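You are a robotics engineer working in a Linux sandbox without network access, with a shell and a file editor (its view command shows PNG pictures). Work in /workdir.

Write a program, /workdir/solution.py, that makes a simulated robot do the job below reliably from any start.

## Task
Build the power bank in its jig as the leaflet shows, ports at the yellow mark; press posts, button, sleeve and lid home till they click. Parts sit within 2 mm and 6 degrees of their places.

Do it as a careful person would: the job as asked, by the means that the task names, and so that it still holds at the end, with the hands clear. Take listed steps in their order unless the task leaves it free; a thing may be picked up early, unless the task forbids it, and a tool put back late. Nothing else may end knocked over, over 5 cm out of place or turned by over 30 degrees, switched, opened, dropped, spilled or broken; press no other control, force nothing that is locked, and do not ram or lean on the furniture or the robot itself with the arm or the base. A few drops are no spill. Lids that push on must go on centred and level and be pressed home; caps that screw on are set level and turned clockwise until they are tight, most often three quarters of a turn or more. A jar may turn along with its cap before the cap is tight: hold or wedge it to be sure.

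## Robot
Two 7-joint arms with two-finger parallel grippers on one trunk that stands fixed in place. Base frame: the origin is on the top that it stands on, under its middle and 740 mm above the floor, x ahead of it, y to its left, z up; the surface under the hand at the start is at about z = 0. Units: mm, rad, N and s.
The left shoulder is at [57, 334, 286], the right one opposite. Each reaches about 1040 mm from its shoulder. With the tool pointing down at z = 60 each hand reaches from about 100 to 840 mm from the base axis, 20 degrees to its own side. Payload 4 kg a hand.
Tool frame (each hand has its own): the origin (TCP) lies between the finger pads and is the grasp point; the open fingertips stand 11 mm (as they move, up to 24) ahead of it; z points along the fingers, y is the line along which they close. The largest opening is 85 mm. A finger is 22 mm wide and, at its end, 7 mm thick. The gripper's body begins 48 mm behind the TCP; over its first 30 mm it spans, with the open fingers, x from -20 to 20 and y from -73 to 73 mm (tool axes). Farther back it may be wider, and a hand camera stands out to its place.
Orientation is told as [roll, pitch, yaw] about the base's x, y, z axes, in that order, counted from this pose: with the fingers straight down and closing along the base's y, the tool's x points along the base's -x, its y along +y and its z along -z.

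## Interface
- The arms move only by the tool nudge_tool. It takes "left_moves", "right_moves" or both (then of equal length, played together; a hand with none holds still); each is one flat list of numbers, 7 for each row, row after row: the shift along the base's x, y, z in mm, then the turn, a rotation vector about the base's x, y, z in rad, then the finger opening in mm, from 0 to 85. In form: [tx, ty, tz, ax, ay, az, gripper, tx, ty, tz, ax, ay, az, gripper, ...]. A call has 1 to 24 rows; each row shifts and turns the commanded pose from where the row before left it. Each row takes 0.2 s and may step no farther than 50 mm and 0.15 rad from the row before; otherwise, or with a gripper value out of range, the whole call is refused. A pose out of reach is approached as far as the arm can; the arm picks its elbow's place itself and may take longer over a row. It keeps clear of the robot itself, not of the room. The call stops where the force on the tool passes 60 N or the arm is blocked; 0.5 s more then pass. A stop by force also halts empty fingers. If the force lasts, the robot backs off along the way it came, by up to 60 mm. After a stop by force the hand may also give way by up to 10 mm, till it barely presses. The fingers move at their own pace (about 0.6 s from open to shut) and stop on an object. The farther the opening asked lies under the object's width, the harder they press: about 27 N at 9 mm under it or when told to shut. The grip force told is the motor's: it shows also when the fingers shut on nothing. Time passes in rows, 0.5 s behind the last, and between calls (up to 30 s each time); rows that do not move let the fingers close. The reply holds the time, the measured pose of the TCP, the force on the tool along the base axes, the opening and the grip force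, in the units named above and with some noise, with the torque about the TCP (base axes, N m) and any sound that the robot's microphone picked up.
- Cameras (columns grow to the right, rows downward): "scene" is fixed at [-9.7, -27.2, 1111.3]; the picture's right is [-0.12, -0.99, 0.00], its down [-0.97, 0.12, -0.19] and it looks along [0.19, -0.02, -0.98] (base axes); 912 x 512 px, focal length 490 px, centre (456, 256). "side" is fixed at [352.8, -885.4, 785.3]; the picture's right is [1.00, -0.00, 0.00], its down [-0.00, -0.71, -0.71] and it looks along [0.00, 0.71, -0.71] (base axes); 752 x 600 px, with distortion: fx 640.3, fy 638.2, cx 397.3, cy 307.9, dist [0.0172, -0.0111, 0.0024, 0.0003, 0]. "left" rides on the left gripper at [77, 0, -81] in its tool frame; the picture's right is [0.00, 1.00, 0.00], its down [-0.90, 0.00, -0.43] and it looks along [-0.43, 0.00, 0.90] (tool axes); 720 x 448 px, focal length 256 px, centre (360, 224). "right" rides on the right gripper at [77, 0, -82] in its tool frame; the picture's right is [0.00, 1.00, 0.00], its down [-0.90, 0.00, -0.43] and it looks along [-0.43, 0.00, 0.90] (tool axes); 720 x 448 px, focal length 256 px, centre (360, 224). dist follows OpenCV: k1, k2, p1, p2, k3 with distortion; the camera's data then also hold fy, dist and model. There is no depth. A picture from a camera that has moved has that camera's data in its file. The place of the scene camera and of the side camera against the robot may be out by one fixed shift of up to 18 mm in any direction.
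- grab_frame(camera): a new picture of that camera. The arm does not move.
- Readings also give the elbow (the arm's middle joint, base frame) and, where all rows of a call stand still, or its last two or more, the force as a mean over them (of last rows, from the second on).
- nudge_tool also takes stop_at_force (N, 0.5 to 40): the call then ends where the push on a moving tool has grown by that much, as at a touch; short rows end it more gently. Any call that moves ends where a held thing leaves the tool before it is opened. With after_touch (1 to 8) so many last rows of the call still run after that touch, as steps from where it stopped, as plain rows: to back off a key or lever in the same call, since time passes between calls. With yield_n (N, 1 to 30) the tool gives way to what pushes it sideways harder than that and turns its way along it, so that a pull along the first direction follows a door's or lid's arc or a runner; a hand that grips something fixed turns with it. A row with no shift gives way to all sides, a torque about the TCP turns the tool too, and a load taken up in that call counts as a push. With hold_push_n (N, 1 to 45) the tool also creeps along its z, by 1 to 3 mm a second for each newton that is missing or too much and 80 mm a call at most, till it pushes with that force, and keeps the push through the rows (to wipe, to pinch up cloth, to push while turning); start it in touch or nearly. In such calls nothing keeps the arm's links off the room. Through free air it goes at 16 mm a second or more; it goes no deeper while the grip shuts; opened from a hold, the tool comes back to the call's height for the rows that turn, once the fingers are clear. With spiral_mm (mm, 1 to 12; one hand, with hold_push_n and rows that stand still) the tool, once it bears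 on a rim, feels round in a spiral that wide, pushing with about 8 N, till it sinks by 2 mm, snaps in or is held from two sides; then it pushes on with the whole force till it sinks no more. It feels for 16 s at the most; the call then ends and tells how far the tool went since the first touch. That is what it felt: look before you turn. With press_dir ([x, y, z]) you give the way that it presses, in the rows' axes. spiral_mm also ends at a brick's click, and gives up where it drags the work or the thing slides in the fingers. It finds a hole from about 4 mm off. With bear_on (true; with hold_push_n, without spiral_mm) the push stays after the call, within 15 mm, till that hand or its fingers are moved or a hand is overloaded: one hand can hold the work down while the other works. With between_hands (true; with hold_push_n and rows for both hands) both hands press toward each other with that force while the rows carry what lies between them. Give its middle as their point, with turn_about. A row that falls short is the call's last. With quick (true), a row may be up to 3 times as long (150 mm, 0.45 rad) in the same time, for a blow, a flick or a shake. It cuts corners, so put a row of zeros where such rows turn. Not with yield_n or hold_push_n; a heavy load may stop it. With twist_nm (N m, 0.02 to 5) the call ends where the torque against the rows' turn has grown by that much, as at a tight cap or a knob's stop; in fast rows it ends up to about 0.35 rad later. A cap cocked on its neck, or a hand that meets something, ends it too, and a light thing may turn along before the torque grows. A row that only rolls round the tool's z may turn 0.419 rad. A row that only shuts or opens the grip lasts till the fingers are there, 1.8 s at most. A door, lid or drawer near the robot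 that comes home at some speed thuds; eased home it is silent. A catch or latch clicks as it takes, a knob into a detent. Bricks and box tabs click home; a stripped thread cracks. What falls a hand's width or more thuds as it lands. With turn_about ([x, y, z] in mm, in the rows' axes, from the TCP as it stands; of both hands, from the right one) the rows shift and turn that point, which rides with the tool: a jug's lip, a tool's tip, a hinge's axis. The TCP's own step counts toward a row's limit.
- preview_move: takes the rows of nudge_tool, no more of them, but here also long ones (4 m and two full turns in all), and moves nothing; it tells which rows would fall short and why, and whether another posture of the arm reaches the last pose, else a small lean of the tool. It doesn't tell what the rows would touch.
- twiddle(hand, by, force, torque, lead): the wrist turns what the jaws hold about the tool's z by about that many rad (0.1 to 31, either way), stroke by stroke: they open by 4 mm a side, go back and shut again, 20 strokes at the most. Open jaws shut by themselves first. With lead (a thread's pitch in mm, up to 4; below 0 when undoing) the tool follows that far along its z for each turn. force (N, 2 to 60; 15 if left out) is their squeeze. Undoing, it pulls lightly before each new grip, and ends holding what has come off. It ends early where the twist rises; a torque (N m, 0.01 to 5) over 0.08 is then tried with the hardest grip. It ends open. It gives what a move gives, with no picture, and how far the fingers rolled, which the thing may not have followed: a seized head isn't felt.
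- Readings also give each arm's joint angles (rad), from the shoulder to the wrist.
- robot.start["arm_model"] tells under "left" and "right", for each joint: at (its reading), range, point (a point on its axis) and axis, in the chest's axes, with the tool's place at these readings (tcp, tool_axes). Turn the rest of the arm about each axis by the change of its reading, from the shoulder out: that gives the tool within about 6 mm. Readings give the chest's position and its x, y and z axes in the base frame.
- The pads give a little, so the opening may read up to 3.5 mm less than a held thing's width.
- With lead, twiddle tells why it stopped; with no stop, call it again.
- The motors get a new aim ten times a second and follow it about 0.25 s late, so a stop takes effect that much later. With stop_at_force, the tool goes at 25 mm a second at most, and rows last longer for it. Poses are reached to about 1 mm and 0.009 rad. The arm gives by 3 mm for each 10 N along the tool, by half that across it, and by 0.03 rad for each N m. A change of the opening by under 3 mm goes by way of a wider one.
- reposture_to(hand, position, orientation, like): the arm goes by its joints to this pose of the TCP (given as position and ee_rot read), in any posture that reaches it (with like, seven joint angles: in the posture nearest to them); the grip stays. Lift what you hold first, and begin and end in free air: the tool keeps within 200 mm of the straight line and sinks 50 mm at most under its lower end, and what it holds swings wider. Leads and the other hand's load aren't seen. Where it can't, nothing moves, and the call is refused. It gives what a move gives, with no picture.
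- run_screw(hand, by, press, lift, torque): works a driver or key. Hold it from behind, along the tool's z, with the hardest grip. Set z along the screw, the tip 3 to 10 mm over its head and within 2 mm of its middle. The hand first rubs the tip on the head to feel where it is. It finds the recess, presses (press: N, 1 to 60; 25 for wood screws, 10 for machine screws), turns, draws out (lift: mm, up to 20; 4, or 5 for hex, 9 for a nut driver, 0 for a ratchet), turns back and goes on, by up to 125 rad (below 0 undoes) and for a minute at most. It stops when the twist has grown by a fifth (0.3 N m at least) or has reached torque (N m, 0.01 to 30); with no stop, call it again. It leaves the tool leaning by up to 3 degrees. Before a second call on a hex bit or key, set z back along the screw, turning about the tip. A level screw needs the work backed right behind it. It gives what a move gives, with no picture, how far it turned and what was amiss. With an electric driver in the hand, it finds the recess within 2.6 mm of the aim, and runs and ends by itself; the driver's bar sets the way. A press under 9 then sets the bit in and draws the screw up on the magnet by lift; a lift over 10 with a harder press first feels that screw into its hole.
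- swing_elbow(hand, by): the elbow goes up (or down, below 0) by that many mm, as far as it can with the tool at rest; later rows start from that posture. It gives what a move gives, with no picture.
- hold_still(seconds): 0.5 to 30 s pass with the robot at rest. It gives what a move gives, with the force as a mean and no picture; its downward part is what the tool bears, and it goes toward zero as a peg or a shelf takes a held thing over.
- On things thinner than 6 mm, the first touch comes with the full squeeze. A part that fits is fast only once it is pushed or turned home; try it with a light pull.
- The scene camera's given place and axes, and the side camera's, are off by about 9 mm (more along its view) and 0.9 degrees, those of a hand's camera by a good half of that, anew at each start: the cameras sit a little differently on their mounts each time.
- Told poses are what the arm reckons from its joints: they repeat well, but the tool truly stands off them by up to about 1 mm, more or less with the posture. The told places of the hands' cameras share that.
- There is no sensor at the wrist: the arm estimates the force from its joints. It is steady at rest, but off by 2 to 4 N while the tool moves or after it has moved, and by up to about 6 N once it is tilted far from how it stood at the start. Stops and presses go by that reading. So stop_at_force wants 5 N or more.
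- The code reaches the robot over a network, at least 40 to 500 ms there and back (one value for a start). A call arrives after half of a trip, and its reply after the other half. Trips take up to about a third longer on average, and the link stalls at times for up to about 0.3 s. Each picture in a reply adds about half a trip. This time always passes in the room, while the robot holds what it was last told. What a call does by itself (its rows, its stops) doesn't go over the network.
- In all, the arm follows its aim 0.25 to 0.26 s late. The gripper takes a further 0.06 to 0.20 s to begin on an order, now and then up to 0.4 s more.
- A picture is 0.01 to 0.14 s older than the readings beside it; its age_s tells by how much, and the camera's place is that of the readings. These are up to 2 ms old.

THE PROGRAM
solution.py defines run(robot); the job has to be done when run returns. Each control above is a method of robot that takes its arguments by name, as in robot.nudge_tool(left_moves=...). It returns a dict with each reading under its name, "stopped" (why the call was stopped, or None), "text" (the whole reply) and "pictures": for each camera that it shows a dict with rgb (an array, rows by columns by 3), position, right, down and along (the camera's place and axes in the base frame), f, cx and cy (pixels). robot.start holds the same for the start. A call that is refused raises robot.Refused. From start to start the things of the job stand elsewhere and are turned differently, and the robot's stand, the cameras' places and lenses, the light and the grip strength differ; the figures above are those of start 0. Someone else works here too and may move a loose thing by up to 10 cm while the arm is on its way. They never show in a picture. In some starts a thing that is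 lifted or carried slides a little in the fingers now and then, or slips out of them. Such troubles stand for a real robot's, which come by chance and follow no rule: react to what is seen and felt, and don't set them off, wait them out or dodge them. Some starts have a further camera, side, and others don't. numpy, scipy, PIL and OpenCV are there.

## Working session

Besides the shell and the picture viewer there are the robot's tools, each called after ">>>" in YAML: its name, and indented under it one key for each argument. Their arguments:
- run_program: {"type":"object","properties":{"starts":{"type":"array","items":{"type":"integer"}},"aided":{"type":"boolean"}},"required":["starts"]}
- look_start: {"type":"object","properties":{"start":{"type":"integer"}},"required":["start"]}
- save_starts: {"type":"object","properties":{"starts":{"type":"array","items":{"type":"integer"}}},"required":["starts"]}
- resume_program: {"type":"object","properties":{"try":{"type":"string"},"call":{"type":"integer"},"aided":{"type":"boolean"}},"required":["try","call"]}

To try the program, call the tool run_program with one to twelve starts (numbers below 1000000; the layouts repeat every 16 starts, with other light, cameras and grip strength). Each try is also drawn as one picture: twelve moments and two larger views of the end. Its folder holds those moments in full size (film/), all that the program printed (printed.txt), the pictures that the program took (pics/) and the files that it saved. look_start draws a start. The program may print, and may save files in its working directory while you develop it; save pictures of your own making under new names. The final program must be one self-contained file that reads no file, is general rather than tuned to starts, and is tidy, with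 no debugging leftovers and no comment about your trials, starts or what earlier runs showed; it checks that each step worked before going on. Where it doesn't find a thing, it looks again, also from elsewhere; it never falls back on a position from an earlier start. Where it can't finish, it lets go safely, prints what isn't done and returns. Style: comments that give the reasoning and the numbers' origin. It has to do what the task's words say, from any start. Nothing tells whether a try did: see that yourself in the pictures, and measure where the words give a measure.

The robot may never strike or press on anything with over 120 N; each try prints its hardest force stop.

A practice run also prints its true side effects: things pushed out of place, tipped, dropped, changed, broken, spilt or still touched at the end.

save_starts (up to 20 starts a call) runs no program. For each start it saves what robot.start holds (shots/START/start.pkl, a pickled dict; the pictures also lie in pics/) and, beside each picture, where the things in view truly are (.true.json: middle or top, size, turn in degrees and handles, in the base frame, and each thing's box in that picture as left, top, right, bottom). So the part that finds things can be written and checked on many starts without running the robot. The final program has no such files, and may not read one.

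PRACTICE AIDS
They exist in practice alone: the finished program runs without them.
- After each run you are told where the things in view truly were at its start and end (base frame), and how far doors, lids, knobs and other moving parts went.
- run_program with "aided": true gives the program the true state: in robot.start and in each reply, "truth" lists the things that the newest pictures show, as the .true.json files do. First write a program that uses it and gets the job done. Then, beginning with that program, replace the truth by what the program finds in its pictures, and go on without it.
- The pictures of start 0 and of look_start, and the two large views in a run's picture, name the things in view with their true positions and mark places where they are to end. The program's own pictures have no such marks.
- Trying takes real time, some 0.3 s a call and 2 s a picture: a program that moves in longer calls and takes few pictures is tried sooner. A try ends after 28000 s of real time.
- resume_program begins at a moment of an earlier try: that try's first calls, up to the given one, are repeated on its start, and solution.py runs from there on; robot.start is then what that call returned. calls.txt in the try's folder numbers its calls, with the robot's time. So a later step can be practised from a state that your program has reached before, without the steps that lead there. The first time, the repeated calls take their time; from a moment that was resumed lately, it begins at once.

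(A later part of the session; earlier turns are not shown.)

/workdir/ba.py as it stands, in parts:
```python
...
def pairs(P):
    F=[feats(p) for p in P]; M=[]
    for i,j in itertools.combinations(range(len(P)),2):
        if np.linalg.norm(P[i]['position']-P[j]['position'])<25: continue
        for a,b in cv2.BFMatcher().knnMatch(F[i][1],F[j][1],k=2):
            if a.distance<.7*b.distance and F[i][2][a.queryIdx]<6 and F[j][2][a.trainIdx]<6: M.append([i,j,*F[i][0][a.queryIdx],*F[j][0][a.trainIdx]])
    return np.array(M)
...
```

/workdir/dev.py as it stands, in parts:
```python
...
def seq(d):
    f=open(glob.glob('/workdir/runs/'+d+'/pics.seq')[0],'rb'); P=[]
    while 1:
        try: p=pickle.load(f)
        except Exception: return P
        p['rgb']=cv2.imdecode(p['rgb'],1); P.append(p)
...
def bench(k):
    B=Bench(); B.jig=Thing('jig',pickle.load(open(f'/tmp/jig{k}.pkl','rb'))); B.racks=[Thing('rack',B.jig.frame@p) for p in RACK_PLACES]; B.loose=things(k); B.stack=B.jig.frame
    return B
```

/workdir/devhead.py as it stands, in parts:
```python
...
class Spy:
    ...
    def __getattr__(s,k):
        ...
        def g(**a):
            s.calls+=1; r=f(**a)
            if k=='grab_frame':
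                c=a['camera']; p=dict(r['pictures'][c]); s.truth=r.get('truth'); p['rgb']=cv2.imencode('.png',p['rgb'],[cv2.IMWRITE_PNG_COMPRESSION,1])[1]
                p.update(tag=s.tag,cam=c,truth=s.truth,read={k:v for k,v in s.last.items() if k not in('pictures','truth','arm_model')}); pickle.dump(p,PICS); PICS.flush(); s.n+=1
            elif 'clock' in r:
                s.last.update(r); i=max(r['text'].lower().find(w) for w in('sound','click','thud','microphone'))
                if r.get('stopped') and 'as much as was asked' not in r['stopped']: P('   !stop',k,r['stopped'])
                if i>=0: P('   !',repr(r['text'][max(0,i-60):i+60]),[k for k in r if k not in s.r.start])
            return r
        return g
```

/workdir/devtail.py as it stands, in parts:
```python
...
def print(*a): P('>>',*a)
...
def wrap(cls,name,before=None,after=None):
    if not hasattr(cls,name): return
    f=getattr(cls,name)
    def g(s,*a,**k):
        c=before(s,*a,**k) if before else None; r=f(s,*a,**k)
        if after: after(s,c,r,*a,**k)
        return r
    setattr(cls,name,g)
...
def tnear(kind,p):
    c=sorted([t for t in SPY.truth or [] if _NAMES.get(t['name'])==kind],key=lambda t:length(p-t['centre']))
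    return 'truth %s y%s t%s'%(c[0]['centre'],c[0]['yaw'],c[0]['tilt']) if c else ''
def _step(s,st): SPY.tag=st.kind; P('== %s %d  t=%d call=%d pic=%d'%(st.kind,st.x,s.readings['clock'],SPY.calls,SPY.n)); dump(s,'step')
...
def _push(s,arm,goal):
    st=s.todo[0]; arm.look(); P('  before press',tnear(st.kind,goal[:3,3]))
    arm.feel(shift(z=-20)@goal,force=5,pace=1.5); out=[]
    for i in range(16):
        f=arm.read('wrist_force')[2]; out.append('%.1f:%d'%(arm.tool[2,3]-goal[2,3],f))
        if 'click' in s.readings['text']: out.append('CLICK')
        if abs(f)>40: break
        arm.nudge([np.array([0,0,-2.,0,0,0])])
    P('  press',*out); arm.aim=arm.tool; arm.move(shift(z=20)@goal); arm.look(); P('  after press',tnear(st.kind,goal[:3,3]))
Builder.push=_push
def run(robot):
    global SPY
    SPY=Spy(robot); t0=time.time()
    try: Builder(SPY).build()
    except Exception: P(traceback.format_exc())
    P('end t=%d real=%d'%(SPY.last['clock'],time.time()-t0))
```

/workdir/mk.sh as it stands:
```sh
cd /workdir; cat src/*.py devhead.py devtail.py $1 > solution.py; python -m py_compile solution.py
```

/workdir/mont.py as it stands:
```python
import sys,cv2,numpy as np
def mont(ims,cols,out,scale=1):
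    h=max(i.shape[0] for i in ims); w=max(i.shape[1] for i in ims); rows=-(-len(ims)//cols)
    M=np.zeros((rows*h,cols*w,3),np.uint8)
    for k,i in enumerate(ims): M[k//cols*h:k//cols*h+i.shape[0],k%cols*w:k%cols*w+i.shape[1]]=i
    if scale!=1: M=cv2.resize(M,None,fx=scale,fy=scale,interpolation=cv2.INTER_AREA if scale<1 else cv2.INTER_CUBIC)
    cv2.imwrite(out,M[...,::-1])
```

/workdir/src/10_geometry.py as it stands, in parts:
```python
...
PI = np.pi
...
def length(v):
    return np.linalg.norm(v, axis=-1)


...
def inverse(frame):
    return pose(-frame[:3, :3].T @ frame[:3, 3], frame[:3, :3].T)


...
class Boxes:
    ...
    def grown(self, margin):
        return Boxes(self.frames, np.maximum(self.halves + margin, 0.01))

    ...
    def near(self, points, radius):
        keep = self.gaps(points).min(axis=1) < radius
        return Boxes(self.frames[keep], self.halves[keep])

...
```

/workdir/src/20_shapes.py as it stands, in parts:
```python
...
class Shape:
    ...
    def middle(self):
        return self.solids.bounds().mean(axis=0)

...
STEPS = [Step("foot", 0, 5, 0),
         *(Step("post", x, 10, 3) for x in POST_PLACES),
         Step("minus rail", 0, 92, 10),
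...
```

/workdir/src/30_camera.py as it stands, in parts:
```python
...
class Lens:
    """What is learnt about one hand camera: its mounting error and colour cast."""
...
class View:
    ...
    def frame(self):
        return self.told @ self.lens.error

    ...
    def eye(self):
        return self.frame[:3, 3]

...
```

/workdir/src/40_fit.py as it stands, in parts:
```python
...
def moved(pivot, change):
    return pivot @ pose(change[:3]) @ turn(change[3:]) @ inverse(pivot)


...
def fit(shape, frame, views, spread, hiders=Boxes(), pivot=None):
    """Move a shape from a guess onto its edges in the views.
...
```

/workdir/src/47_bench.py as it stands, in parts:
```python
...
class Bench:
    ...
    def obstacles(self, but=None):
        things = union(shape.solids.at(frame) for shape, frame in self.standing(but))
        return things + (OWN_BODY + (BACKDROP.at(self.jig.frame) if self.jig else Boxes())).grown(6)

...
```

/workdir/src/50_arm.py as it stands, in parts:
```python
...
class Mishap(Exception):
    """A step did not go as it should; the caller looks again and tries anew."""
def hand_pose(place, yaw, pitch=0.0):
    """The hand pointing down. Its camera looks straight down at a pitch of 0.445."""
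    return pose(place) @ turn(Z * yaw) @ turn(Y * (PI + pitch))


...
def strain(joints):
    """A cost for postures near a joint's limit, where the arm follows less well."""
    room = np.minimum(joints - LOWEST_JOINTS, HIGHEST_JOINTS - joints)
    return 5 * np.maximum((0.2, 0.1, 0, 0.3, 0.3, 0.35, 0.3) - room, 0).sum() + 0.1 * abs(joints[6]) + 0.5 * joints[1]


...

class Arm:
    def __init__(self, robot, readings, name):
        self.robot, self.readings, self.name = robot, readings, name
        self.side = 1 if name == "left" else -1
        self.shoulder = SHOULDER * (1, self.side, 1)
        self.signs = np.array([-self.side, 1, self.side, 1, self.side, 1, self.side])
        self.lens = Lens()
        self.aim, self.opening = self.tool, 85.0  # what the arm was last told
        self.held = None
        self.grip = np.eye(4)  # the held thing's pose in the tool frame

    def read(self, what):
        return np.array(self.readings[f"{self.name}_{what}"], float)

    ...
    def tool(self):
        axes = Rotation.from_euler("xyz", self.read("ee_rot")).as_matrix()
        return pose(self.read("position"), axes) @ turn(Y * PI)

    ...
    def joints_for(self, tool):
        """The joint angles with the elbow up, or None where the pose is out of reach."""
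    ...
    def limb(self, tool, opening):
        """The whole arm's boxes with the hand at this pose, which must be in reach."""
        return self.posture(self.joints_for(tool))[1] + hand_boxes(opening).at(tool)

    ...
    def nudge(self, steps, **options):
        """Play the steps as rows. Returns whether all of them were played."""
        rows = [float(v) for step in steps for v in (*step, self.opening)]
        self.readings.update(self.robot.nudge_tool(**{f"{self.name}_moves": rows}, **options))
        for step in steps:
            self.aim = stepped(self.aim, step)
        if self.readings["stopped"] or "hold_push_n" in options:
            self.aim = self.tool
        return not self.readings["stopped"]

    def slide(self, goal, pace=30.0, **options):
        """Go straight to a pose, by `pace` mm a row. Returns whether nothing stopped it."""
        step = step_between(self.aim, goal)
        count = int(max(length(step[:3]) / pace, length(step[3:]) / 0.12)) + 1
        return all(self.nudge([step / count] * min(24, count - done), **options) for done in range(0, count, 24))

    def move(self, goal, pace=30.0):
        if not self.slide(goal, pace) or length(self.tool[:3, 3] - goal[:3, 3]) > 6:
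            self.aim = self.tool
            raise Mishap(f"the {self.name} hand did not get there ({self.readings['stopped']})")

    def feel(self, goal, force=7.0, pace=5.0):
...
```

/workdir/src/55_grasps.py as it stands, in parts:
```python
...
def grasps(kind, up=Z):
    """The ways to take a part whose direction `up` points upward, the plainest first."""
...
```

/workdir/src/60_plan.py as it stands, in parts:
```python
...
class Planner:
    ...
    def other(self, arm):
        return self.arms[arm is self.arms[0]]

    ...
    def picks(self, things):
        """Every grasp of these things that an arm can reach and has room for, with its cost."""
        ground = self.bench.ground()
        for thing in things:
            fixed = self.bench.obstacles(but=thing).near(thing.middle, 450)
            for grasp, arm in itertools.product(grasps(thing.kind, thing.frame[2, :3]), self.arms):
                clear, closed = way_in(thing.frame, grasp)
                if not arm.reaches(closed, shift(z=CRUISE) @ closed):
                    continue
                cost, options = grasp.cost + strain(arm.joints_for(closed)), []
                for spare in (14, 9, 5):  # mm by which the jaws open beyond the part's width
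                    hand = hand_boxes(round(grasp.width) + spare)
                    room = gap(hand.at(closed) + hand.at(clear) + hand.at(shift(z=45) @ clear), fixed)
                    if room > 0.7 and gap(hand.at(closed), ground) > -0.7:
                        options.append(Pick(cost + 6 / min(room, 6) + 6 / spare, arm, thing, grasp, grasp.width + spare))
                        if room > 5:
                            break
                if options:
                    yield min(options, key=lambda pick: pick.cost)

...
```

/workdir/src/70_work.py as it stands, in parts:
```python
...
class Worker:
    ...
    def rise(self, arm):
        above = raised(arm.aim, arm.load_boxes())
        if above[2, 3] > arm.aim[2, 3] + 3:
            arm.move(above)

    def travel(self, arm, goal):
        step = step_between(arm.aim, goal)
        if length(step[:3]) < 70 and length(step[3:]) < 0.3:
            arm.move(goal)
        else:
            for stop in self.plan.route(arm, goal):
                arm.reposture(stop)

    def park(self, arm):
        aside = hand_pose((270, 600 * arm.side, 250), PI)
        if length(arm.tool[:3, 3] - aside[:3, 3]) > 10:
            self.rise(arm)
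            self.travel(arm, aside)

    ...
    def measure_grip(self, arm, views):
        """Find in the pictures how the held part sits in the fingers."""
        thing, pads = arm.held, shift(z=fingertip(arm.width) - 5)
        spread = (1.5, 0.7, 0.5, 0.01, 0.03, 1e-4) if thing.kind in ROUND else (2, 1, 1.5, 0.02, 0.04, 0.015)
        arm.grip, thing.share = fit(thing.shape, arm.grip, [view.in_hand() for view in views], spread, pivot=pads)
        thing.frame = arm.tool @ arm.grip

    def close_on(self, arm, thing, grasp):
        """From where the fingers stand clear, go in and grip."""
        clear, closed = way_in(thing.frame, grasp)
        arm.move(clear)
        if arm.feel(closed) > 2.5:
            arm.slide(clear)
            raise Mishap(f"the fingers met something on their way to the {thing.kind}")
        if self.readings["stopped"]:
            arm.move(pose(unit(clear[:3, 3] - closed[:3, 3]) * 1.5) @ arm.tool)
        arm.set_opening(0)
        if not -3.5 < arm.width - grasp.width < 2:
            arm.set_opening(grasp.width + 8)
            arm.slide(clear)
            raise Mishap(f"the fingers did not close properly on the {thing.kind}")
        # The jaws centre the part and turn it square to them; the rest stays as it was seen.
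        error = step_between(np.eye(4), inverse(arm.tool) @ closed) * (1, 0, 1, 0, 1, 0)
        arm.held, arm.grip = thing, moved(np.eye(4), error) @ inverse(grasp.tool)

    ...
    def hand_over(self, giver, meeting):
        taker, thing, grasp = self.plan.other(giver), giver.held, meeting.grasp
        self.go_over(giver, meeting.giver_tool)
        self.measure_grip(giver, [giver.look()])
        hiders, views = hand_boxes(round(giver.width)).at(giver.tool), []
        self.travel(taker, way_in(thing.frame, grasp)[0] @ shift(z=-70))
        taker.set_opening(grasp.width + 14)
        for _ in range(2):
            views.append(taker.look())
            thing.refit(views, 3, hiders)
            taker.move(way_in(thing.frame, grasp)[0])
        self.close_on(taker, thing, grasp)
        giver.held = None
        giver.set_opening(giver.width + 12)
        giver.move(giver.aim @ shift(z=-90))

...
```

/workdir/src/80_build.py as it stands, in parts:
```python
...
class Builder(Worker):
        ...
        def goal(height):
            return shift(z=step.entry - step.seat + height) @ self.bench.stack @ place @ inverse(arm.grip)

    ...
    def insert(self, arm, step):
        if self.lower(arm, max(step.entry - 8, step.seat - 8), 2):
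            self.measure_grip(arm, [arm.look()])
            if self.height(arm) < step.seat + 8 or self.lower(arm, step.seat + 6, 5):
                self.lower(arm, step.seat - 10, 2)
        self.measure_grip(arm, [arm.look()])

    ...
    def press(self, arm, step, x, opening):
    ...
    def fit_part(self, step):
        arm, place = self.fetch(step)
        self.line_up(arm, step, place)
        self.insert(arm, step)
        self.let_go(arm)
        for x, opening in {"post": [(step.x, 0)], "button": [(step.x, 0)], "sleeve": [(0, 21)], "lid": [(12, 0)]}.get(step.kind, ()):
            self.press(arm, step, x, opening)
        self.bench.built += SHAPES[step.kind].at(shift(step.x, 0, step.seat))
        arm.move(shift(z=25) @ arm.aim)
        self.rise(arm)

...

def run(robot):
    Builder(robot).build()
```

```bash
cd /workdir && cat runs/015_start11/log.txt | cut -c1-260 | head -60
```

```text
survey 17 of 17 [280.92  51.29  22.  ] pics 26
== foot 0  t=117 call=56 pic=26
 pick right [190 272  13] c2.6 g0.0 o14 q0.81
  aim #26 [0.5 1.4 0.6|0 -10 -2] q0.83 
  aim #27 [-0.1 -0.2 0.4|6 7 0] q0.79 
  grip #28 [-0.3 0.2 -0.8|-9 2 1] q0.78 w30.0
  grip #29 [0.1 0.1 0.1|17 2 -1] q0.74 w30.0
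  grip #31 [-0.3 -0.2 -0.0|-3 0 0] q0.75 w30.0
  stack [-0.3 -0.1 0.5|0 0 2] q0.76
  touch at 1.0 (aim -3.0) [-0.9  1.   0.5]
  grip #32 [-0.2 0.1 -0.4|1 -9 -1] q0.73 w30.0
  let go at 1.4 truth [280.0, 50.0, 27.0] y-90.0 t1
== post -73  t=181 call=83 pic=33
 pick left [364 402  52] c2.1 g0.0 o14 q0.66
  aim #33 [-2.0 0.8 0.3|0 0 0] q0.50 
  aim #34 [2.0 -0.6 -0.2|1 0 0] q0.68 
  grip #35 [-0.6 -0.0 0.1|0 -8 0] q0.81 w8.0
  grip #36 [-0.5 -0.3 -0.0|2 0 0] q0.81 w8.0
  grip #38 [0.1 0.1 0.1|0 2 0] q0.74 w8.0
  stack [-0.3 -1.2 0.4|0 0 2] q0.77
  grip #39 [-1.1 0.2 0.0|-1 -12 0] q0.68 w8.0
  touch at 1.6 (aim -7.0) [-1.4  0.4  1.2]
  grip #40 [-0.5 0.3 0.0|-2 -6 0] q0.68 w8.0
  let go at 1.6 truth [280.0, 123.0, 69.0] y165.0 t0
  before press truth [280.0, 123.0, 69.0] y165.0 t0
  press 0.1:0 -0.1:5 -0.0:9 -0.1:15 -0.2:20 -0.2:25 -0.3:28 -0.3:33 -0.6:37 -0.6:42
>> the left hand did not get there (None)
== post -73  t=262 call=137 pic=47
 pick right [ 366 -301   55] c2.2 g0.0 o14 q0.63
  aim #47 [1.0 -0.5 -1.6|0 0 0] q0.81 
  aim #48 [-0.4 0.2 -0.9|0 0 0] q0.78 
  grip #49 [-0.3 0.1 0.0|0 -1 0] q0.75 w8.0
  grip #50 [-0.6 -0.2 -0.0|0 0 0] q0.80 w8.0
  grip #52 [-0.5 0.5 0.0|-2 -2 0] q0.74 w8.0
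  stack [0.5 -1.0 0.2|0 0 1] q0.50
  grip #53 [0.9 -1.2 0.0|8 6 0] q0.57 w8.0
  touch at 3.9 (aim -7.0) [1.4 2.2 1.4]
  grip #54 [1.8 0.1 0.0|0 18 0] q0.37 w8.0
  let go at 3.9 truth [280.0, 129.0, 71.0] y-7.0 t12
  before press truth [314.0, 127.0, 28.0] y59.0 t102
  press -21.7:1 -22.7:1 -24.8:1 -27.0:0 -29.5:0 -31.4:0 -33.7:0 -35.6:0 -36.6:0 -38.9:0 -41.1:0 -43.0:0 -45.2:0 -47.3:0 -49.3:0 -51.6:1
  after press truth [314.0, 127.0, 28.0] y59.0 t102
== post 73  t=340 call=198 pic=57
 pick left [351 525  10] c2.5 g0.8 o14 q0.34
  aim #57 [-0.7 0.4 0.5|-1 3 -11] q0.23 
  aim #58 [-1.9 0.9 2.0|-2 6 -21] q0.21 
>> the fingers did not close properly on the post
== post 73  t=393 call=223 pic=64
 pick left [361 545   3] c3.0 g0.8 o14 q0.38
  aim #64 [0.4 0.5 0.8|-4 10 -21] q0.41 
  aim #65 [-0.1 0.3 -0.4|-1 3 8] q0.34 
>> the fingers did not close properly on the post
== post 73  t=444 call=247 pic=71
>> no hand can get at the post
== post 73  t=444 call=247 pic=71
>> no hand can get at the post
end t=444 real=469
```

```bash
cd /workdir && sed -n 104,128p runs/015_start11/calls.txt | cut -c1-220; cat > t8.py <<'E'
from dev import *
P=seq('015_start11')
for i in (32,39,40,41): print(i,P[i]['read']['text'][:700],'\n')
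print(P[41]['read'].keys()); print([t for t in P[41]['truth'] if 'post' in t['name'] or 'foot' in t['name']])
print([t for t in P[43]['truth'] if 'post' in t['name']])
E
python t8.py
```

```text
104 210.3 s nudge_tool
105 211.6 s nudge_tool
106 212.8 s nudge_tool
107 214.8 s nudge_tool
108 215.0 s grab_frame
109 216.5 s nudge_tool
110 216.6 s grab_frame
111 217.8 s nudge_tool
112 218.8 s nudge_tool
113 220.1 s nudge_tool
114 220.2 s grab_frame
115 223.9 s nudge_tool
116 224.7 s nudge_tool
117 225.6 s nudge_tool
118 226.4 s nudge_tool
119 227.2 s nudge_tool
120 228.1 s nudge_tool
121 228.9 s nudge_tool
122 229.7 s nudge_tool
123 230.6 s nudge_tool
124 231.4 s nudge_tool
125 232.2 s nudge_tool
126 233.1 s nudge_tool
127 234.5 s nudge_tool
128 238.7 s reposture_to
32 clock: 178.1
left_position: [270.2, 600.1, 250.0]
left_ee_rot: [0.0, -0.002, -3.14]
left_wrist_force: [-0.6, 0.6, 0.3]
left_ft_torque: [-0.05, -0.02, -0.05]
left_grip_width: 85.2
left_grasp_force: 0.1
left_joint angles: [-0.876, 0.147, 0.042, 1.894, -0.005, 1.101, 0.918]
left_elbow: [95.9, 381.2, 702.1]
right_position: [280.6, 51.2, 47.5]
right_ee_rot: [-0.002, 0.003, -1.569]
right_wrist_force: [-0.9, 1.0, 0.5]
right_ft_torque: [-0.24, 0.0, 0.01]
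right_grip_width: 30.0
right_grasp_force: 36.7
right_joint angles: [1.016, 0.67, -0.037, 1.868, 0.035, 0.602, 0.499]
right_elbow: [202.0, -111.0, 615.9]
right joints allow a turn about the tool's z of: [4.538, -3.491]
chest position: [0.0, 0.2, 285. 

39 clock: 214.8
left_position: [281.0, 122.7, 116.0]
left_ee_rot: [0.005, 0.003, 1.569]
left_wrist_force: [-1.1, 1.1, 2.0]
left_ft_torque: [-0.04, -0.14, 0.1]
left_grip_width: 8.0
left_grasp_force: 37.0
left_joint angles: [0.707, 0.311, -0.045, 2.239, 0.014, 0.592, 0.812]
left_elbow: [160.8, 251.0, 686.1]
right_position: [270.0, -600.1, 249.7]
right_ee_rot: [0.0, 0.002, 3.138]
right_wrist_force: [-0.5, 0.6, 0.3]
right_ft_torque: [0.01, -0.11, 0.01]
right_grip_width: 38.0
right_grasp_force: 0.0
right_joint angles: [-0.888, 0.147, 0.031, 1.895, -0.007, 1.098, 0.92]
right_elbow: [94.8, -381.1, 702.2]
left joints allow a turn about the tool's z of: [3.84, -5.411]
chest position: [0.0, 0.2, 285.6]
c 

40 clock: 216.5
left_position: [280.8, 122.8, 114.9]
left_ee_rot: [0.005, 0.001, 1.569]
left_wrist_force: [-1.4, 0.4, 1.2]
left_ft_torque: [0.15, -0.12, 0.13]
left_grip_width: 8.0
left_grasp_force: 36.6
left_joint angles: [0.707, 0.314, -0.045, 2.241, 0.016, 0.59, 0.81]
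left_elbow: [161.9, 249.9, 686.1]
right_position: [270.0, -600.1, 249.7]
right_ee_rot: [0.0, 0.002, 3.138]
right_wrist_force: [-0.7, 0.7, 0.6]
right_ft_torque: [-0.03, -0.19, 0.0]
right_grip_width: 38.0
right_grasp_force: 0.0
right_joint angles: [-0.888, 0.147, 0.031, 1.895, -0.007, 1.098, 0.92]
right_elbow: [94.8, -381.1, 702.2]
left joints allow a turn about the tool's z of: [3.84, -5.411]
chest position: [0.0, 0.2, 285.6]
che 

41 clock: 220.1
left_position: [280.4, 122.8, 154.9]
left_ee_rot: [-0.004, 0.002, 1.569]
left_wrist_force: [-1.2, -0.4, 0.0]
left_ft_torque: [-0.03, -0.07, 0.08]
left_grip_width: 0.0
left_grasp_force: 29.9
left_joint angles: [0.705, 0.216, -0.054, 2.187, 0.019, 0.737, 0.799]
left_elbow: [131.9, 276.0, 697.1]
right_position: [270.0, -600.1, 249.7]
right_ee_rot: [0.0, 0.002, 3.138]
right_wrist_force: [-0.7, 0.6, 0.8]
right_ft_torque: [-0.08, -0.25, -0.06]
right_grip_width: 38.0
right_grasp_force: 0.1
right_joint angles: [-0.888, 0.147, 0.031, 1.895, -0.007, 1.098, 0.92]
right_elbow: [94.8, -381.1, 702.2]
left joints allow a turn about the tool's z of: [3.84, -5.411]
chest position: [0.0, 0.2, 285 

dict_keys(['stopped', 'text', 'clock', 'left_position', 'left_ee_rot', 'left_wrist_force', 'left_ft_torque', 'left_grip_width', 'left_grasp_force', 'left_joint angles', 'left_elbow', 'right_position', 'right_ee_rot', 'right_wrist_force', 'right_ft_torque', 'right_grip_width', 'right_grasp_force', 'right_joint angles', 'right_elbow', 'chest position', 'chest axes', 'left_mean force', 'right_mean force', "left joints allow a turn about the tool's z of", "right joints allow a turn about the tool's z of", 'stopped in row 7 (right hand)', 'heard', 'stopped in row 4 (left hand)'])
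[{'name': 'case foot', 'centre': [280.0, 50.0, 27.0], 'size': [166.0, 30.0, 10.0], 'yaw': -90.0, 'tilt': 0, 'foot_top_z': [22.0, 32.0]}, {'name': 'brass post', 'centre': [280.0, 123.0, 69.0], 'size': [8.0, 8.0, 89.0], 'yaw': 165.0, 'tilt': 0, 'foot_top_z': [24.0, 113.0]}, {'name': 'brass post', 'centre': [365.0, -302.0, 53.0], 'size': [8.0, 8.0, 89.0], 'yaw': -90.0, 'tilt': 0, 'foot_top_z': [8.0, 97.0]}]
[{'name': 'brass post', 'centre': [281.0, 122.0, 69.0], 'size': [8.0, 8.0, 89.0], 'yaw': 165.0, 'tilt': 0, 'foot_top_z': [24.0, 113.0]}, {'name': 'brass post', 'centre': [365.0, -302.0, 53.0], 'size': [8.0, 8.0, 89.0], 'yaw': -90.0, 'tilt': 0, 'foot_top_z': [8.0, 97.0]}]
```

```bash
cd /workdir && cat > t8.py <<'E'
from dev import *
P=seq('015_start11'); last=None
for i,p in enumerate(P):
    h=p['read'].get('heard')
    if h!=last or 'heard' in p['read']['text']: print(i,repr(h),'heard' in p['read']['text']); last=h
print(P[39]['read']['text'][-420:])
E
python t8.py
```

```text
40 'snap' True

right_ee_rot: [0.0, 0.002, 3.138]
right_wrist_force: [-0.5, 0.6, 0.3]
right_ft_torque: [0.01, -0.11, 0.01]
right_grip_width: 38.0
right_grasp_force: 0.0
right_joint angles: [-0.888, 0.147, 0.031, 1.895, -0.007, 1.098, 0.92]
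right_elbow: [94.8, -381.1, 702.2]
left joints allow a turn about the tool's z of: [3.84, -5.411]
chest position: [0.0, 0.2, 285.6]
chest axes: [[1.0, 0.0, 0.0], [0.0, 1.0, 0.0], [0.0, 0.0, 1.0]]
```

```bash
cd /workdir && python - <<'E'
def sub(f,*pairs):
    s=open(f).read()
    for a,b in zip(pairs[::2],pairs[1::2]):
        assert a in s,(f,a); s=s.replace(a,b)
    open(f,'w').write(s)
open('ed.py','w').write('''def sub(f,*pairs):
    import glob
    f=glob.glob('/workdir/src/'+f+'_*')[0] if f.isdigit() else f
    s=open(f).read()
    for a,b in zip(pairs[::2],pairs[1::2]):
        assert a in s,(f,a); s=s.replace(a,b)
    open(f,'w').write(s)
''')
sub('src/20_shapes.py','"post", x, 10, 3','"post", x, 10, 2',', 92, ',', 91, ')
sub('src/50_arm.py','''class Arm:
''','''class Arm:
''','''        self.readings.update(self.robot.nudge_tool(**{f"{self.name}_moves": rows}, **options))
''','''        reply = self.robot.nudge_tool(**{f"{self.name}_moves": rows}, **options)
        self.readings.update(reply)
        self.clicked |= any(sound in str(reply.get("heard")) for sound in ("snap", "click"))
''','''        self.held = None
''','''        self.held, self.clicked = None, False
''','''        if not self.slide(goal, pace) or length(self.tool[:3, 3] - goal[:3, 3]) > 6:
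            self.aim = self.tool
            raise Mishap(f"the {self.name} hand did not get there ({self.readings['stopped']})")
''','''        for _ in range(2):
            if not self.slide(goal, pace):
                break
            if length(self.tool[:3, 3] - goal[:3, 3]) < 4:
                return
            self.aim = self.tool
        raise Mishap(f"the {self.name} hand did not get there ({self.readings['stopped']})")
''','''        self.grip = np.eye(4)  # the held thing's pose in the tool frame''','''        self.grip = self.first_grip = np.eye(4)  # the held thing's pose in the tool frame: now, and as it was taken''')
sub('src/70_work.py','''fit(thing.shape, arm.grip, [view''','''fit(thing.shape, arm.first_grip, [view''','''        arm.held, arm.grip = thing, moved(np.eye(4), error) @ inverse(grasp.tool)''','''        arm.held = thing
        arm.grip = arm.first_grip = moved(np.eye(4), error) @ inverse(grasp.tool)''',
'''        aside = hand_pose((270, 600 * arm.side, 250), PI)
        if length(arm.tool[:3, 3] - aside[:3, 3]) > 10:
            self.rise(arm)
            self.travel(arm, aside)''','''        if length(arm.tool[:3, 3] - arm.parked[:3, 3]) > 10:
            self.rise(arm)
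            self.travel(arm, arm.parked)''')
sub('src/50_arm.py','''        self.lens = Lens()
''','''        self.parked = hand_pose((270, 600 * self.side, 250), PI)
        self.lens = Lens()
''')
sub('src/60_plan.py','''            fixed = self.bench.obstacles(but=thing).near(thing.middle, 450)
            for grasp, arm in itertools.product(grasps(thing.kind, thing.frame[2, :3]), self.arms):
''','''            idle = self.other(arm)
            fixed = (self.bench.obstacles(but=thing) + idle.limb(idle.parked, 85).grown(40)).near(thing.middle, 450)
            across = max(0, -arm.side * thing.middle[1]) / 200  # on its own side an arm has more room
            for grasp in grasps(thing.kind, thing.frame[2, :3]):
''','''        for thing in things:
            idle''','''        for thing, arm in itertools.product(things, self.arms):
            idle''','grasp.cost + strain(arm.joints_for(closed)), []','grasp.cost + strain(arm.joints_for(closed)) + across, []')
sub('src/80_build.py','''        self.insert(arm, step)
''','''        arm.clicked = False
        self.insert(arm, step)
''','''            self.press(arm, step, x, opening)''','''            if not arm.clicked:
                self.press(arm, step, x, opening)''')
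sub('devtail.py',"if 'click' in s.readings['text']: out.append('CLICK')","if arm.clicked: out.append('CLICK')"," arm.aim=arm.tool;","",'''    except Exception: P(traceback''','''    except (Exception,Stop): P(traceback''','''def run(robot):''','''class Stop(BaseException): pass
def _rec(s,st):
    s.nrec=getattr(s,'nrec',0)+1
    if s.nrec>6: raise Stop()
wrap(Builder,'recover',_rec)
def run(robot):''',"'truth %s y%s t%s'%(c[0]['centre'],c[0]['yaw'],c[0]['tilt'])","'truth %d %d z%d-%d y%d t%d'%(*c[0]['centre'][:2],*np.array(c[0]['foot_top_z'])-22,c[0]['yaw'],c[0]['tilt'])")
s=open('devhead.py').read()
i=s.index("                s.last.update(r); i="); s=s[:i]+'''                s.last.update(r)
                if r.get('stopped') and 'as much as was asked' not in r['stopped']: P('   !stop',k,r['stopped'])
                if r.get('heard'): P('   !heard',r['heard'])
            return r
        return g
'''
open('devhead.py','w').write(s)
E
sh mk.sh
```

```text
(no output)
```

>>> run_program:
  starts: [13,11,4]
  aided: true

```text
start 13: the program ran to its end; ended at 897 s after 664 calls; force stops 0; side effects: none; picture: runs/016_start13/film.png
truly, at the start (base frame, mm): case foot middle [242.0, 335.0, 12.0], turned -21.0 degrees; minus rail middle [357.0, 222.0, 17.0], turned -90.0 degrees; deep cell spacer middle [204.0, -8.0, 10.0], turned -99.0 degrees; shallow cell spacer middle [489.0, 222.0, 14.0], turned -90.0 degrees; plus rail middle [291.0, -222.0, 17.0], turned -90.0 degrees; charging board middle [234.0, -322.0, 6.0], turned -92.0 degrees; round cell middle [448.0, 202.0, 42.0], turned 53.0 degrees; round cell middle [208.0, 241.0, 34.0], turned 45.0 degrees; round cell middle [630.0, 289.0, 34.0], turned 114.0 degrees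; round cell middle [458.0, -85.0, 42.0], turned -10.0 degrees; round cell middle [212.0, -211.0, 34.0], turned -37.0 degrees; round cell middle [301.0, -440.0, 34.0], turned 102.0 degrees; brass post middle [465.0, 352.0, 53.0], turned -90.0 degrees; brass post middle [465.0, -352.0, 53.0], turned -90.0 degrees; push button middle [339.0, -234.0, 13.0], turned 162.0 degrees; case sleeve middle [569.0, -300.0, 49.0], turned 50.0 degrees
truly, at the end (base frame, mm): case foot middle [381.0, 1.0, 27.0], turned 90.0 degrees; minus rail middle [381.0, 1.0, 34.0], turned -90.0 degrees; deep cell spacer middle [381.0, 1.0, 46.0], turned -90.0 degrees; shallow cell spacer middle [381.0, 1.0, 97.0], turned -90.0 degrees; plus rail middle [381.0, 1.0, 106.0], turned -90.0 degrees; charging board middle [381.0, 1.0, 114.0], turned -90.0 degrees; round cell middle [381.0, 56.0, 70.0], turned -22.0 degrees; round cell middle [382.0, -32.0, 70.0], turned 165.0 degrees; round cell middle [381.0, 12.0, 70.0], turned -21.0 degrees; round cell middle [381.0, 34.0, 70.0], turned 50.0 degrees; round cell middle [381.0, -54.0, 70.0], turned 86.0 degrees; round cell middle [381.0, -10.0, 70.0], turned -138.0 degrees; brass post middle [381.0, 74.0, 69.0], turned -180.0 degrees; brass post middle [381.0, -72.0, 69.0], turned 0.0 degrees; push button middle [381.0, -47.0, 117.0], turned -123.0 degrees; case sleeve middle [381.0, 1.0, 72.0], turned -90.0 degrees

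start 11: the program ran to its end; ended at 753 s after 466 calls; force stops 1, the hardest at 60 N; side effects: none; picture: runs/016_start11/film.png
truly, at the start (base frame, mm): case foot middle [191.0, 272.0, 13.0], turned -90.0 degrees; minus rail middle [257.0, 272.0, 17.0], turned -90.0 degrees; deep cell spacer middle [377.0, 152.0, 18.0], turned 98.0 degrees; shallow cell spacer middle [84.0, 113.0, 6.0], turned -95.0 degrees; plus rail middle [191.0, -172.0, 17.0], turned -90.0 degrees; charging board middle [257.0, -172.0, 21.0], turned -90.0 degrees; round cell middle [399.0, 330.0, 42.0], turned -110.0 degrees; round cell middle [418.0, 404.0, 42.0], turned 100.0 degrees; round cell middle [321.0, 197.0, 42.0], turned -157.0 degrees; round cell middle [120.0, -129.0, 34.0], turned -135.0 degrees; round cell middle [89.0, -234.0, 34.0], turned -150.0 degrees; round cell middle [394.0, -401.0, 34.0], turned -69.0 degrees; brass post middle [365.0, 402.0, 53.0], turned -90.0 degrees; brass post middle [365.0, -302.0, 53.0], turned -90.0 degrees; push button middle [180.0, -8.0, 13.0], turned 89.0 degrees; case sleeve middle [389.0, -172.0, 52.0], turned -90.0 degrees
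truly, at the end (base frame, mm): case foot middle [300.0, 51.0, 40.0], turned -90.0 degrees; minus rail middle [310.0, 51.0, 36.0], turned -88.0 degrees; deep cell spacer middle [322.0, 51.0, 33.0], turned 92.0 degrees; shallow cell spacer middle [84.0, 113.0, 6.0], turned -95.0 degrees; plus rail middle [191.0, -172.0, 17.0], turned -90.0 degrees; charging board middle [257.0, -172.0, 21.0], turned -90.0 degrees; round cell middle [346.0, 106.0, 26.0], turned 35.0 degrees; round cell middle [343.0, 83.0, 26.0], turned -148.0 degrees; round cell middle [364.0, 57.0, 17.0], turned -87.0 degrees; round cell middle [279.0, 39.0, 56.0], turned -180.0 degrees; round cell middle [279.0, 17.0, 56.0], turned -135.0 degrees; round cell middle [248.0, 61.0, 31.0], turned 89.0 degrees; brass post middle [339.0, 124.0, 26.0], turned 38.0 degrees; brass post middle [339.0, -22.0, 26.0], turned -179.0 degrees; push button middle [180.0, -8.0, 13.0], turned 89.0 degrees; case sleeve middle [389.0, -172.0, 52.0], turned -90.0 degrees

start 4: the program ran to its end; ended at 789 s after 580 calls; force stops 0; side effects: none; picture: runs/016_start4/film.png
truly, at the start (base frame, mm): case foot middle [291.0, 222.0, 13.0], turned -90.0 degrees; minus rail middle [357.0, 222.0, 17.0], turned -90.0 degrees; deep cell spacer middle [224.0, 217.0, 10.0], turned -95.0 degrees; shallow cell spacer middle [541.0, 309.0, 12.0], turned 118.0 degrees; plus rail middle [291.0, -222.0, 17.0], turned -90.0 degrees; charging board middle [263.0, -55.0, 14.0], turned -118.0 degrees; round cell middle [182.0, 207.0, 34.0], turned 87.0 degrees; round cell middle [438.0, 258.0, 42.0], turned 10.0 degrees; round cell middle [473.0, 195.0, 42.0], turned -169.0 degrees; round cell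 middle [574.0, -246.0, 34.0], turned 38.0 degrees; round cell middle [221.0, -315.0, 34.0], turned 127.0 degrees; round cell middle [446.0, -444.0, 34.0], turned -159.0 degrees; brass post middle [465.0, 352.0, 53.0], turned -90.0 degrees; brass post middle [465.0, -352.0, 53.0], turned -90.0 degrees; push button middle [190.0, 51.0, 5.0], turned -64.0 degrees; case sleeve middle [602.0, -375.0, 44.0], turned -91.0 degrees
truly, at the end (base frame, mm): case foot middle [381.0, 1.0, 27.0], turned -90.0 degrees; minus rail middle [381.0, 1.0, 34.0], turned -90.0 degrees; deep cell spacer middle [381.0, 1.0, 46.0], turned -90.0 degrees; shallow cell spacer middle [381.0, 1.0, 97.0], turned -90.0 degrees; plus rail middle [381.0, 1.0, 106.0], turned -90.0 degrees; charging board middle [381.0, 1.0, 114.0], turned -90.0 degrees; round cell middle [382.0, -32.0, 70.0], turned 132.0 degrees; round cell middle [381.0, 56.0, 70.0], turned -65.0 degrees; round cell middle [381.0, 34.0, 70.0], turned 116.0 degrees; round cell middle [381.0, -10.0, 70.0], turned -112.0 degrees; round cell middle [382.0, -54.0, 70.0], turned -143.0 degrees; round cell middle [381.0, 12.0, 70.0], turned -54.0 degrees; brass post middle [381.0, 74.0, 69.0], turned -180.0 degrees; brass post middle [381.0, -72.0, 69.0], turned 0.0 degrees; push button middle [381.0, -47.0, 117.0], turned -51.0 degrees; case sleeve middle [381.0, 1.0, 72.0], turned 90.0 degrees
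```

```bash
cd /workdir; cat runs/016_start11/log.txt | grep -v "aim #\|grip #" | cut -c1-200 | head -120
```

```text
survey 17 of 17 [280.46  51.2   22.  ] pics 26
== foot 0  t=118 call=56 pic=26
 pick left [190 272  12] c6.0 g2.0 o14 q0.80
  stack [-0.3 -0.7 -0.2|1 1 0] q0.69
  touch at 0.6 (aim -3.0) [0.5 0.2 0. ]
  let go at 1.9 truth 280 50 z0-10 y-90 t1
== post -73  t=182 call=82 pic=33
 pick left [365 402  52] c2.1 g0.0 o14 q0.66
  stack [-0.4 -1.6 0.4|1 1 0] q0.74
   !heard snap
  touch at 1.6 (aim -8.0) [-1.   0.7  1.3]
  let go at 1.6 truth 280 122 z2-91 y165 t0
== post 73  t=213 call=110 pic=41
 pick right [ 365 -301   54] c2.1 g0.0 o14 q0.62
  stack [0.4 -0.6 1.2|1 1 0] q0.80
   !heard snap
  touch at 2.3 (aim -8.0) [-0.2  0.9  2.9]
  let go at 2.4 truth 280 -24 z2-91 y0 t0
== minus rail 0  t=250 call=141 pic=49
 pick right [257 272  17] c3.7 g0.0 o14 q0.78
>> the fingers did not close properly on the minus rail
== minus rail 0  t=277 call=162 pic=55
 pick right [267 275  18] c3.7 g0.0 o14 q0.88
  stack [0.1 -0.8 1.2|-1 1 2] q0.75
  touch at 10.0 (aim 0.0) [0.6 0.8 1.5]
  let go at 10.3 truth 280 50 z10-15 y-90 t1
== deep spacer 0  t=315 call=192 pic=63
 pick left [377 152  17] c2.2 g0.0 o14 q0.79
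  stack [-0.4 -1.4 0.9|-1 0 3] q0.66
  touch at 13.5 (aim 4.0) [-0.3 -0.3  1. ]
  let go at 13.7 truth 280 49 z14-35 y90 t0
== cell -55  t=354 call=221 pic=71
 pick left [398 330  42] c2.0 g0.0 o14 q0.56
  stack [-0.4 -1.3 1.3|-1 0 4] q0.65
  touch at 12.6 (aim 4.0) [-2.3  0.9  0.5]
  let go at 12.8 truth 280 104 z14-81 y160 t0
== cell -33  t=384 call=248 pic=79
 pick left [418 404  42] c1.9 g0.0 o14 q0.63
  stack [-0.2 -1.8 0.1|-1 -1 1] q0.66
  touch at 12.9 (aim 4.0) [-1.1  0.6  0. ]
  let go at 12.9 truth 281 81 z14-82 y-7 t1
== cell -11  t=417 call=275 pic=87
 pick right [ 395 -401   34] c2.0 g0.0 o14 q0.64
>> the right hand did not get there (None)
== cell -11  t=445 call=295 pic=92
   !stop nudge_tool stopped in row 2 (right hand): the held thing left the tool; the commanded pose is now the measured one
>> the right hand did not get there (stopped in row 2 (right hand): the held thing left the tool; the commanded pose is now the measured one)
== cell -11  t=466 call=312 pic=99
 pick left [320 197  41] c2.4 g0.0 o14 q0.74
  stack [-1.3 -1.2 -0.2|0 0 0] q0.12
  touch at 18.2 (aim 4.0) [-1.2  0.6  0.7]
  let go at 18.4 truth 279 60 z18-85 y143 t0
== cell 11  t=507 call=342 pic=107
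 pick left [ 120 -128   33] c2.7 g0.0 o14 q0.72
  stack [-1.0 -0.5 -0.5|0 1 -3] q0.12
  let go at 4.1 truth 279 39 z4-71 y-180 t0
== cell 33  t=545 call=372 pic=115
 pick right [  88 -233   33] c5.4 g2.0 o14 q0.71
  stack [-1.2 0.5 -0.6|0 0 1] q0.16
  let go at 3.2 truth 279 16 z2-69 y-135 t1
== cell 55  t=584 call=400 pic=123
 pick left [346 107  24] c4.9 g1.8 o14 q0.40
>> the fingers met something on their way to the cell
== cell 55  t=638 call=422 pic=130
 pick left [346 106  27] c3.5 g0.8 o14 q0.43
>> the fingers met something on their way to the cell
== cell 55  t=687 call=443 pic=137
 pick left [343  82  24] c5.3 g1.8 o14 q0.39
   !stop nudge_tool stopped in row 3 (left hand): the force on the tool passed its limit at 60 N (the readings are from after the stop); the commanded pose is now the measured one
>> the left hand did not get there (stopped in row 3 (left hand): the force on the tool passed its limit at 60 N (the readings are from after the stop); the commanded pose is now the measured one)
== cell 55  t=736 call=460 pic=143
 pick left [362  66  17] c3.5 g0.8 o14 q0.36
>> the cell is no longer where it was
Traceback (most recent call last):
  File "solution.py", line 1573, in build
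    self.fit_part(self.todo[0])
    ~~~~~~~~~~~~~^^^^^^^^^^^^^^
  File "solution.py", line 1618, in g
    c=before(s,*a,**k) if before else None; r=f(s,*a,**k)
                                              ~^^^^^^^^^^
  File "solution.py", line 1543, in fit_part
    arm, place = self.fetch(step)
                 ~~~~~~~~~~^^^^^^
  File "solution.py", line 1466, in fetch
    self.pick_up(step)
    ~~~~~~~~~~~~^^^^^^
  File "solution.py", line 1438, in pick_up
    raise Mishap(f"the {thing.kind} is no longer where it was")
<run_path>.Mishap: the cell is no longer where it was

During handling of the above exception, another exception occurred:

Traceback (most recent call last):
  File "solution.py", line 1656, in run
    try: Builder(SPY).build()
         ~~~~~~~~~~~~~~~~~~^^
  File "solution.py", line 1577, in build
    self.recover(self.todo[0])
    ~~~~~~~~~~~~^^^^^^^^^^^^^^
  File "solution.py", line 1618, in g
    c=before(s,*a,**k) if before else None; r=f(s,*a,**k)
      ~~~~~~^^^^^^^^^^
  File "solution.py", line 1651, in _rec
    if s.nrec>6: raise Stop()
                 ^^^^^^^^^^^^
<run_path>.Stop

end t=752 real=845
```

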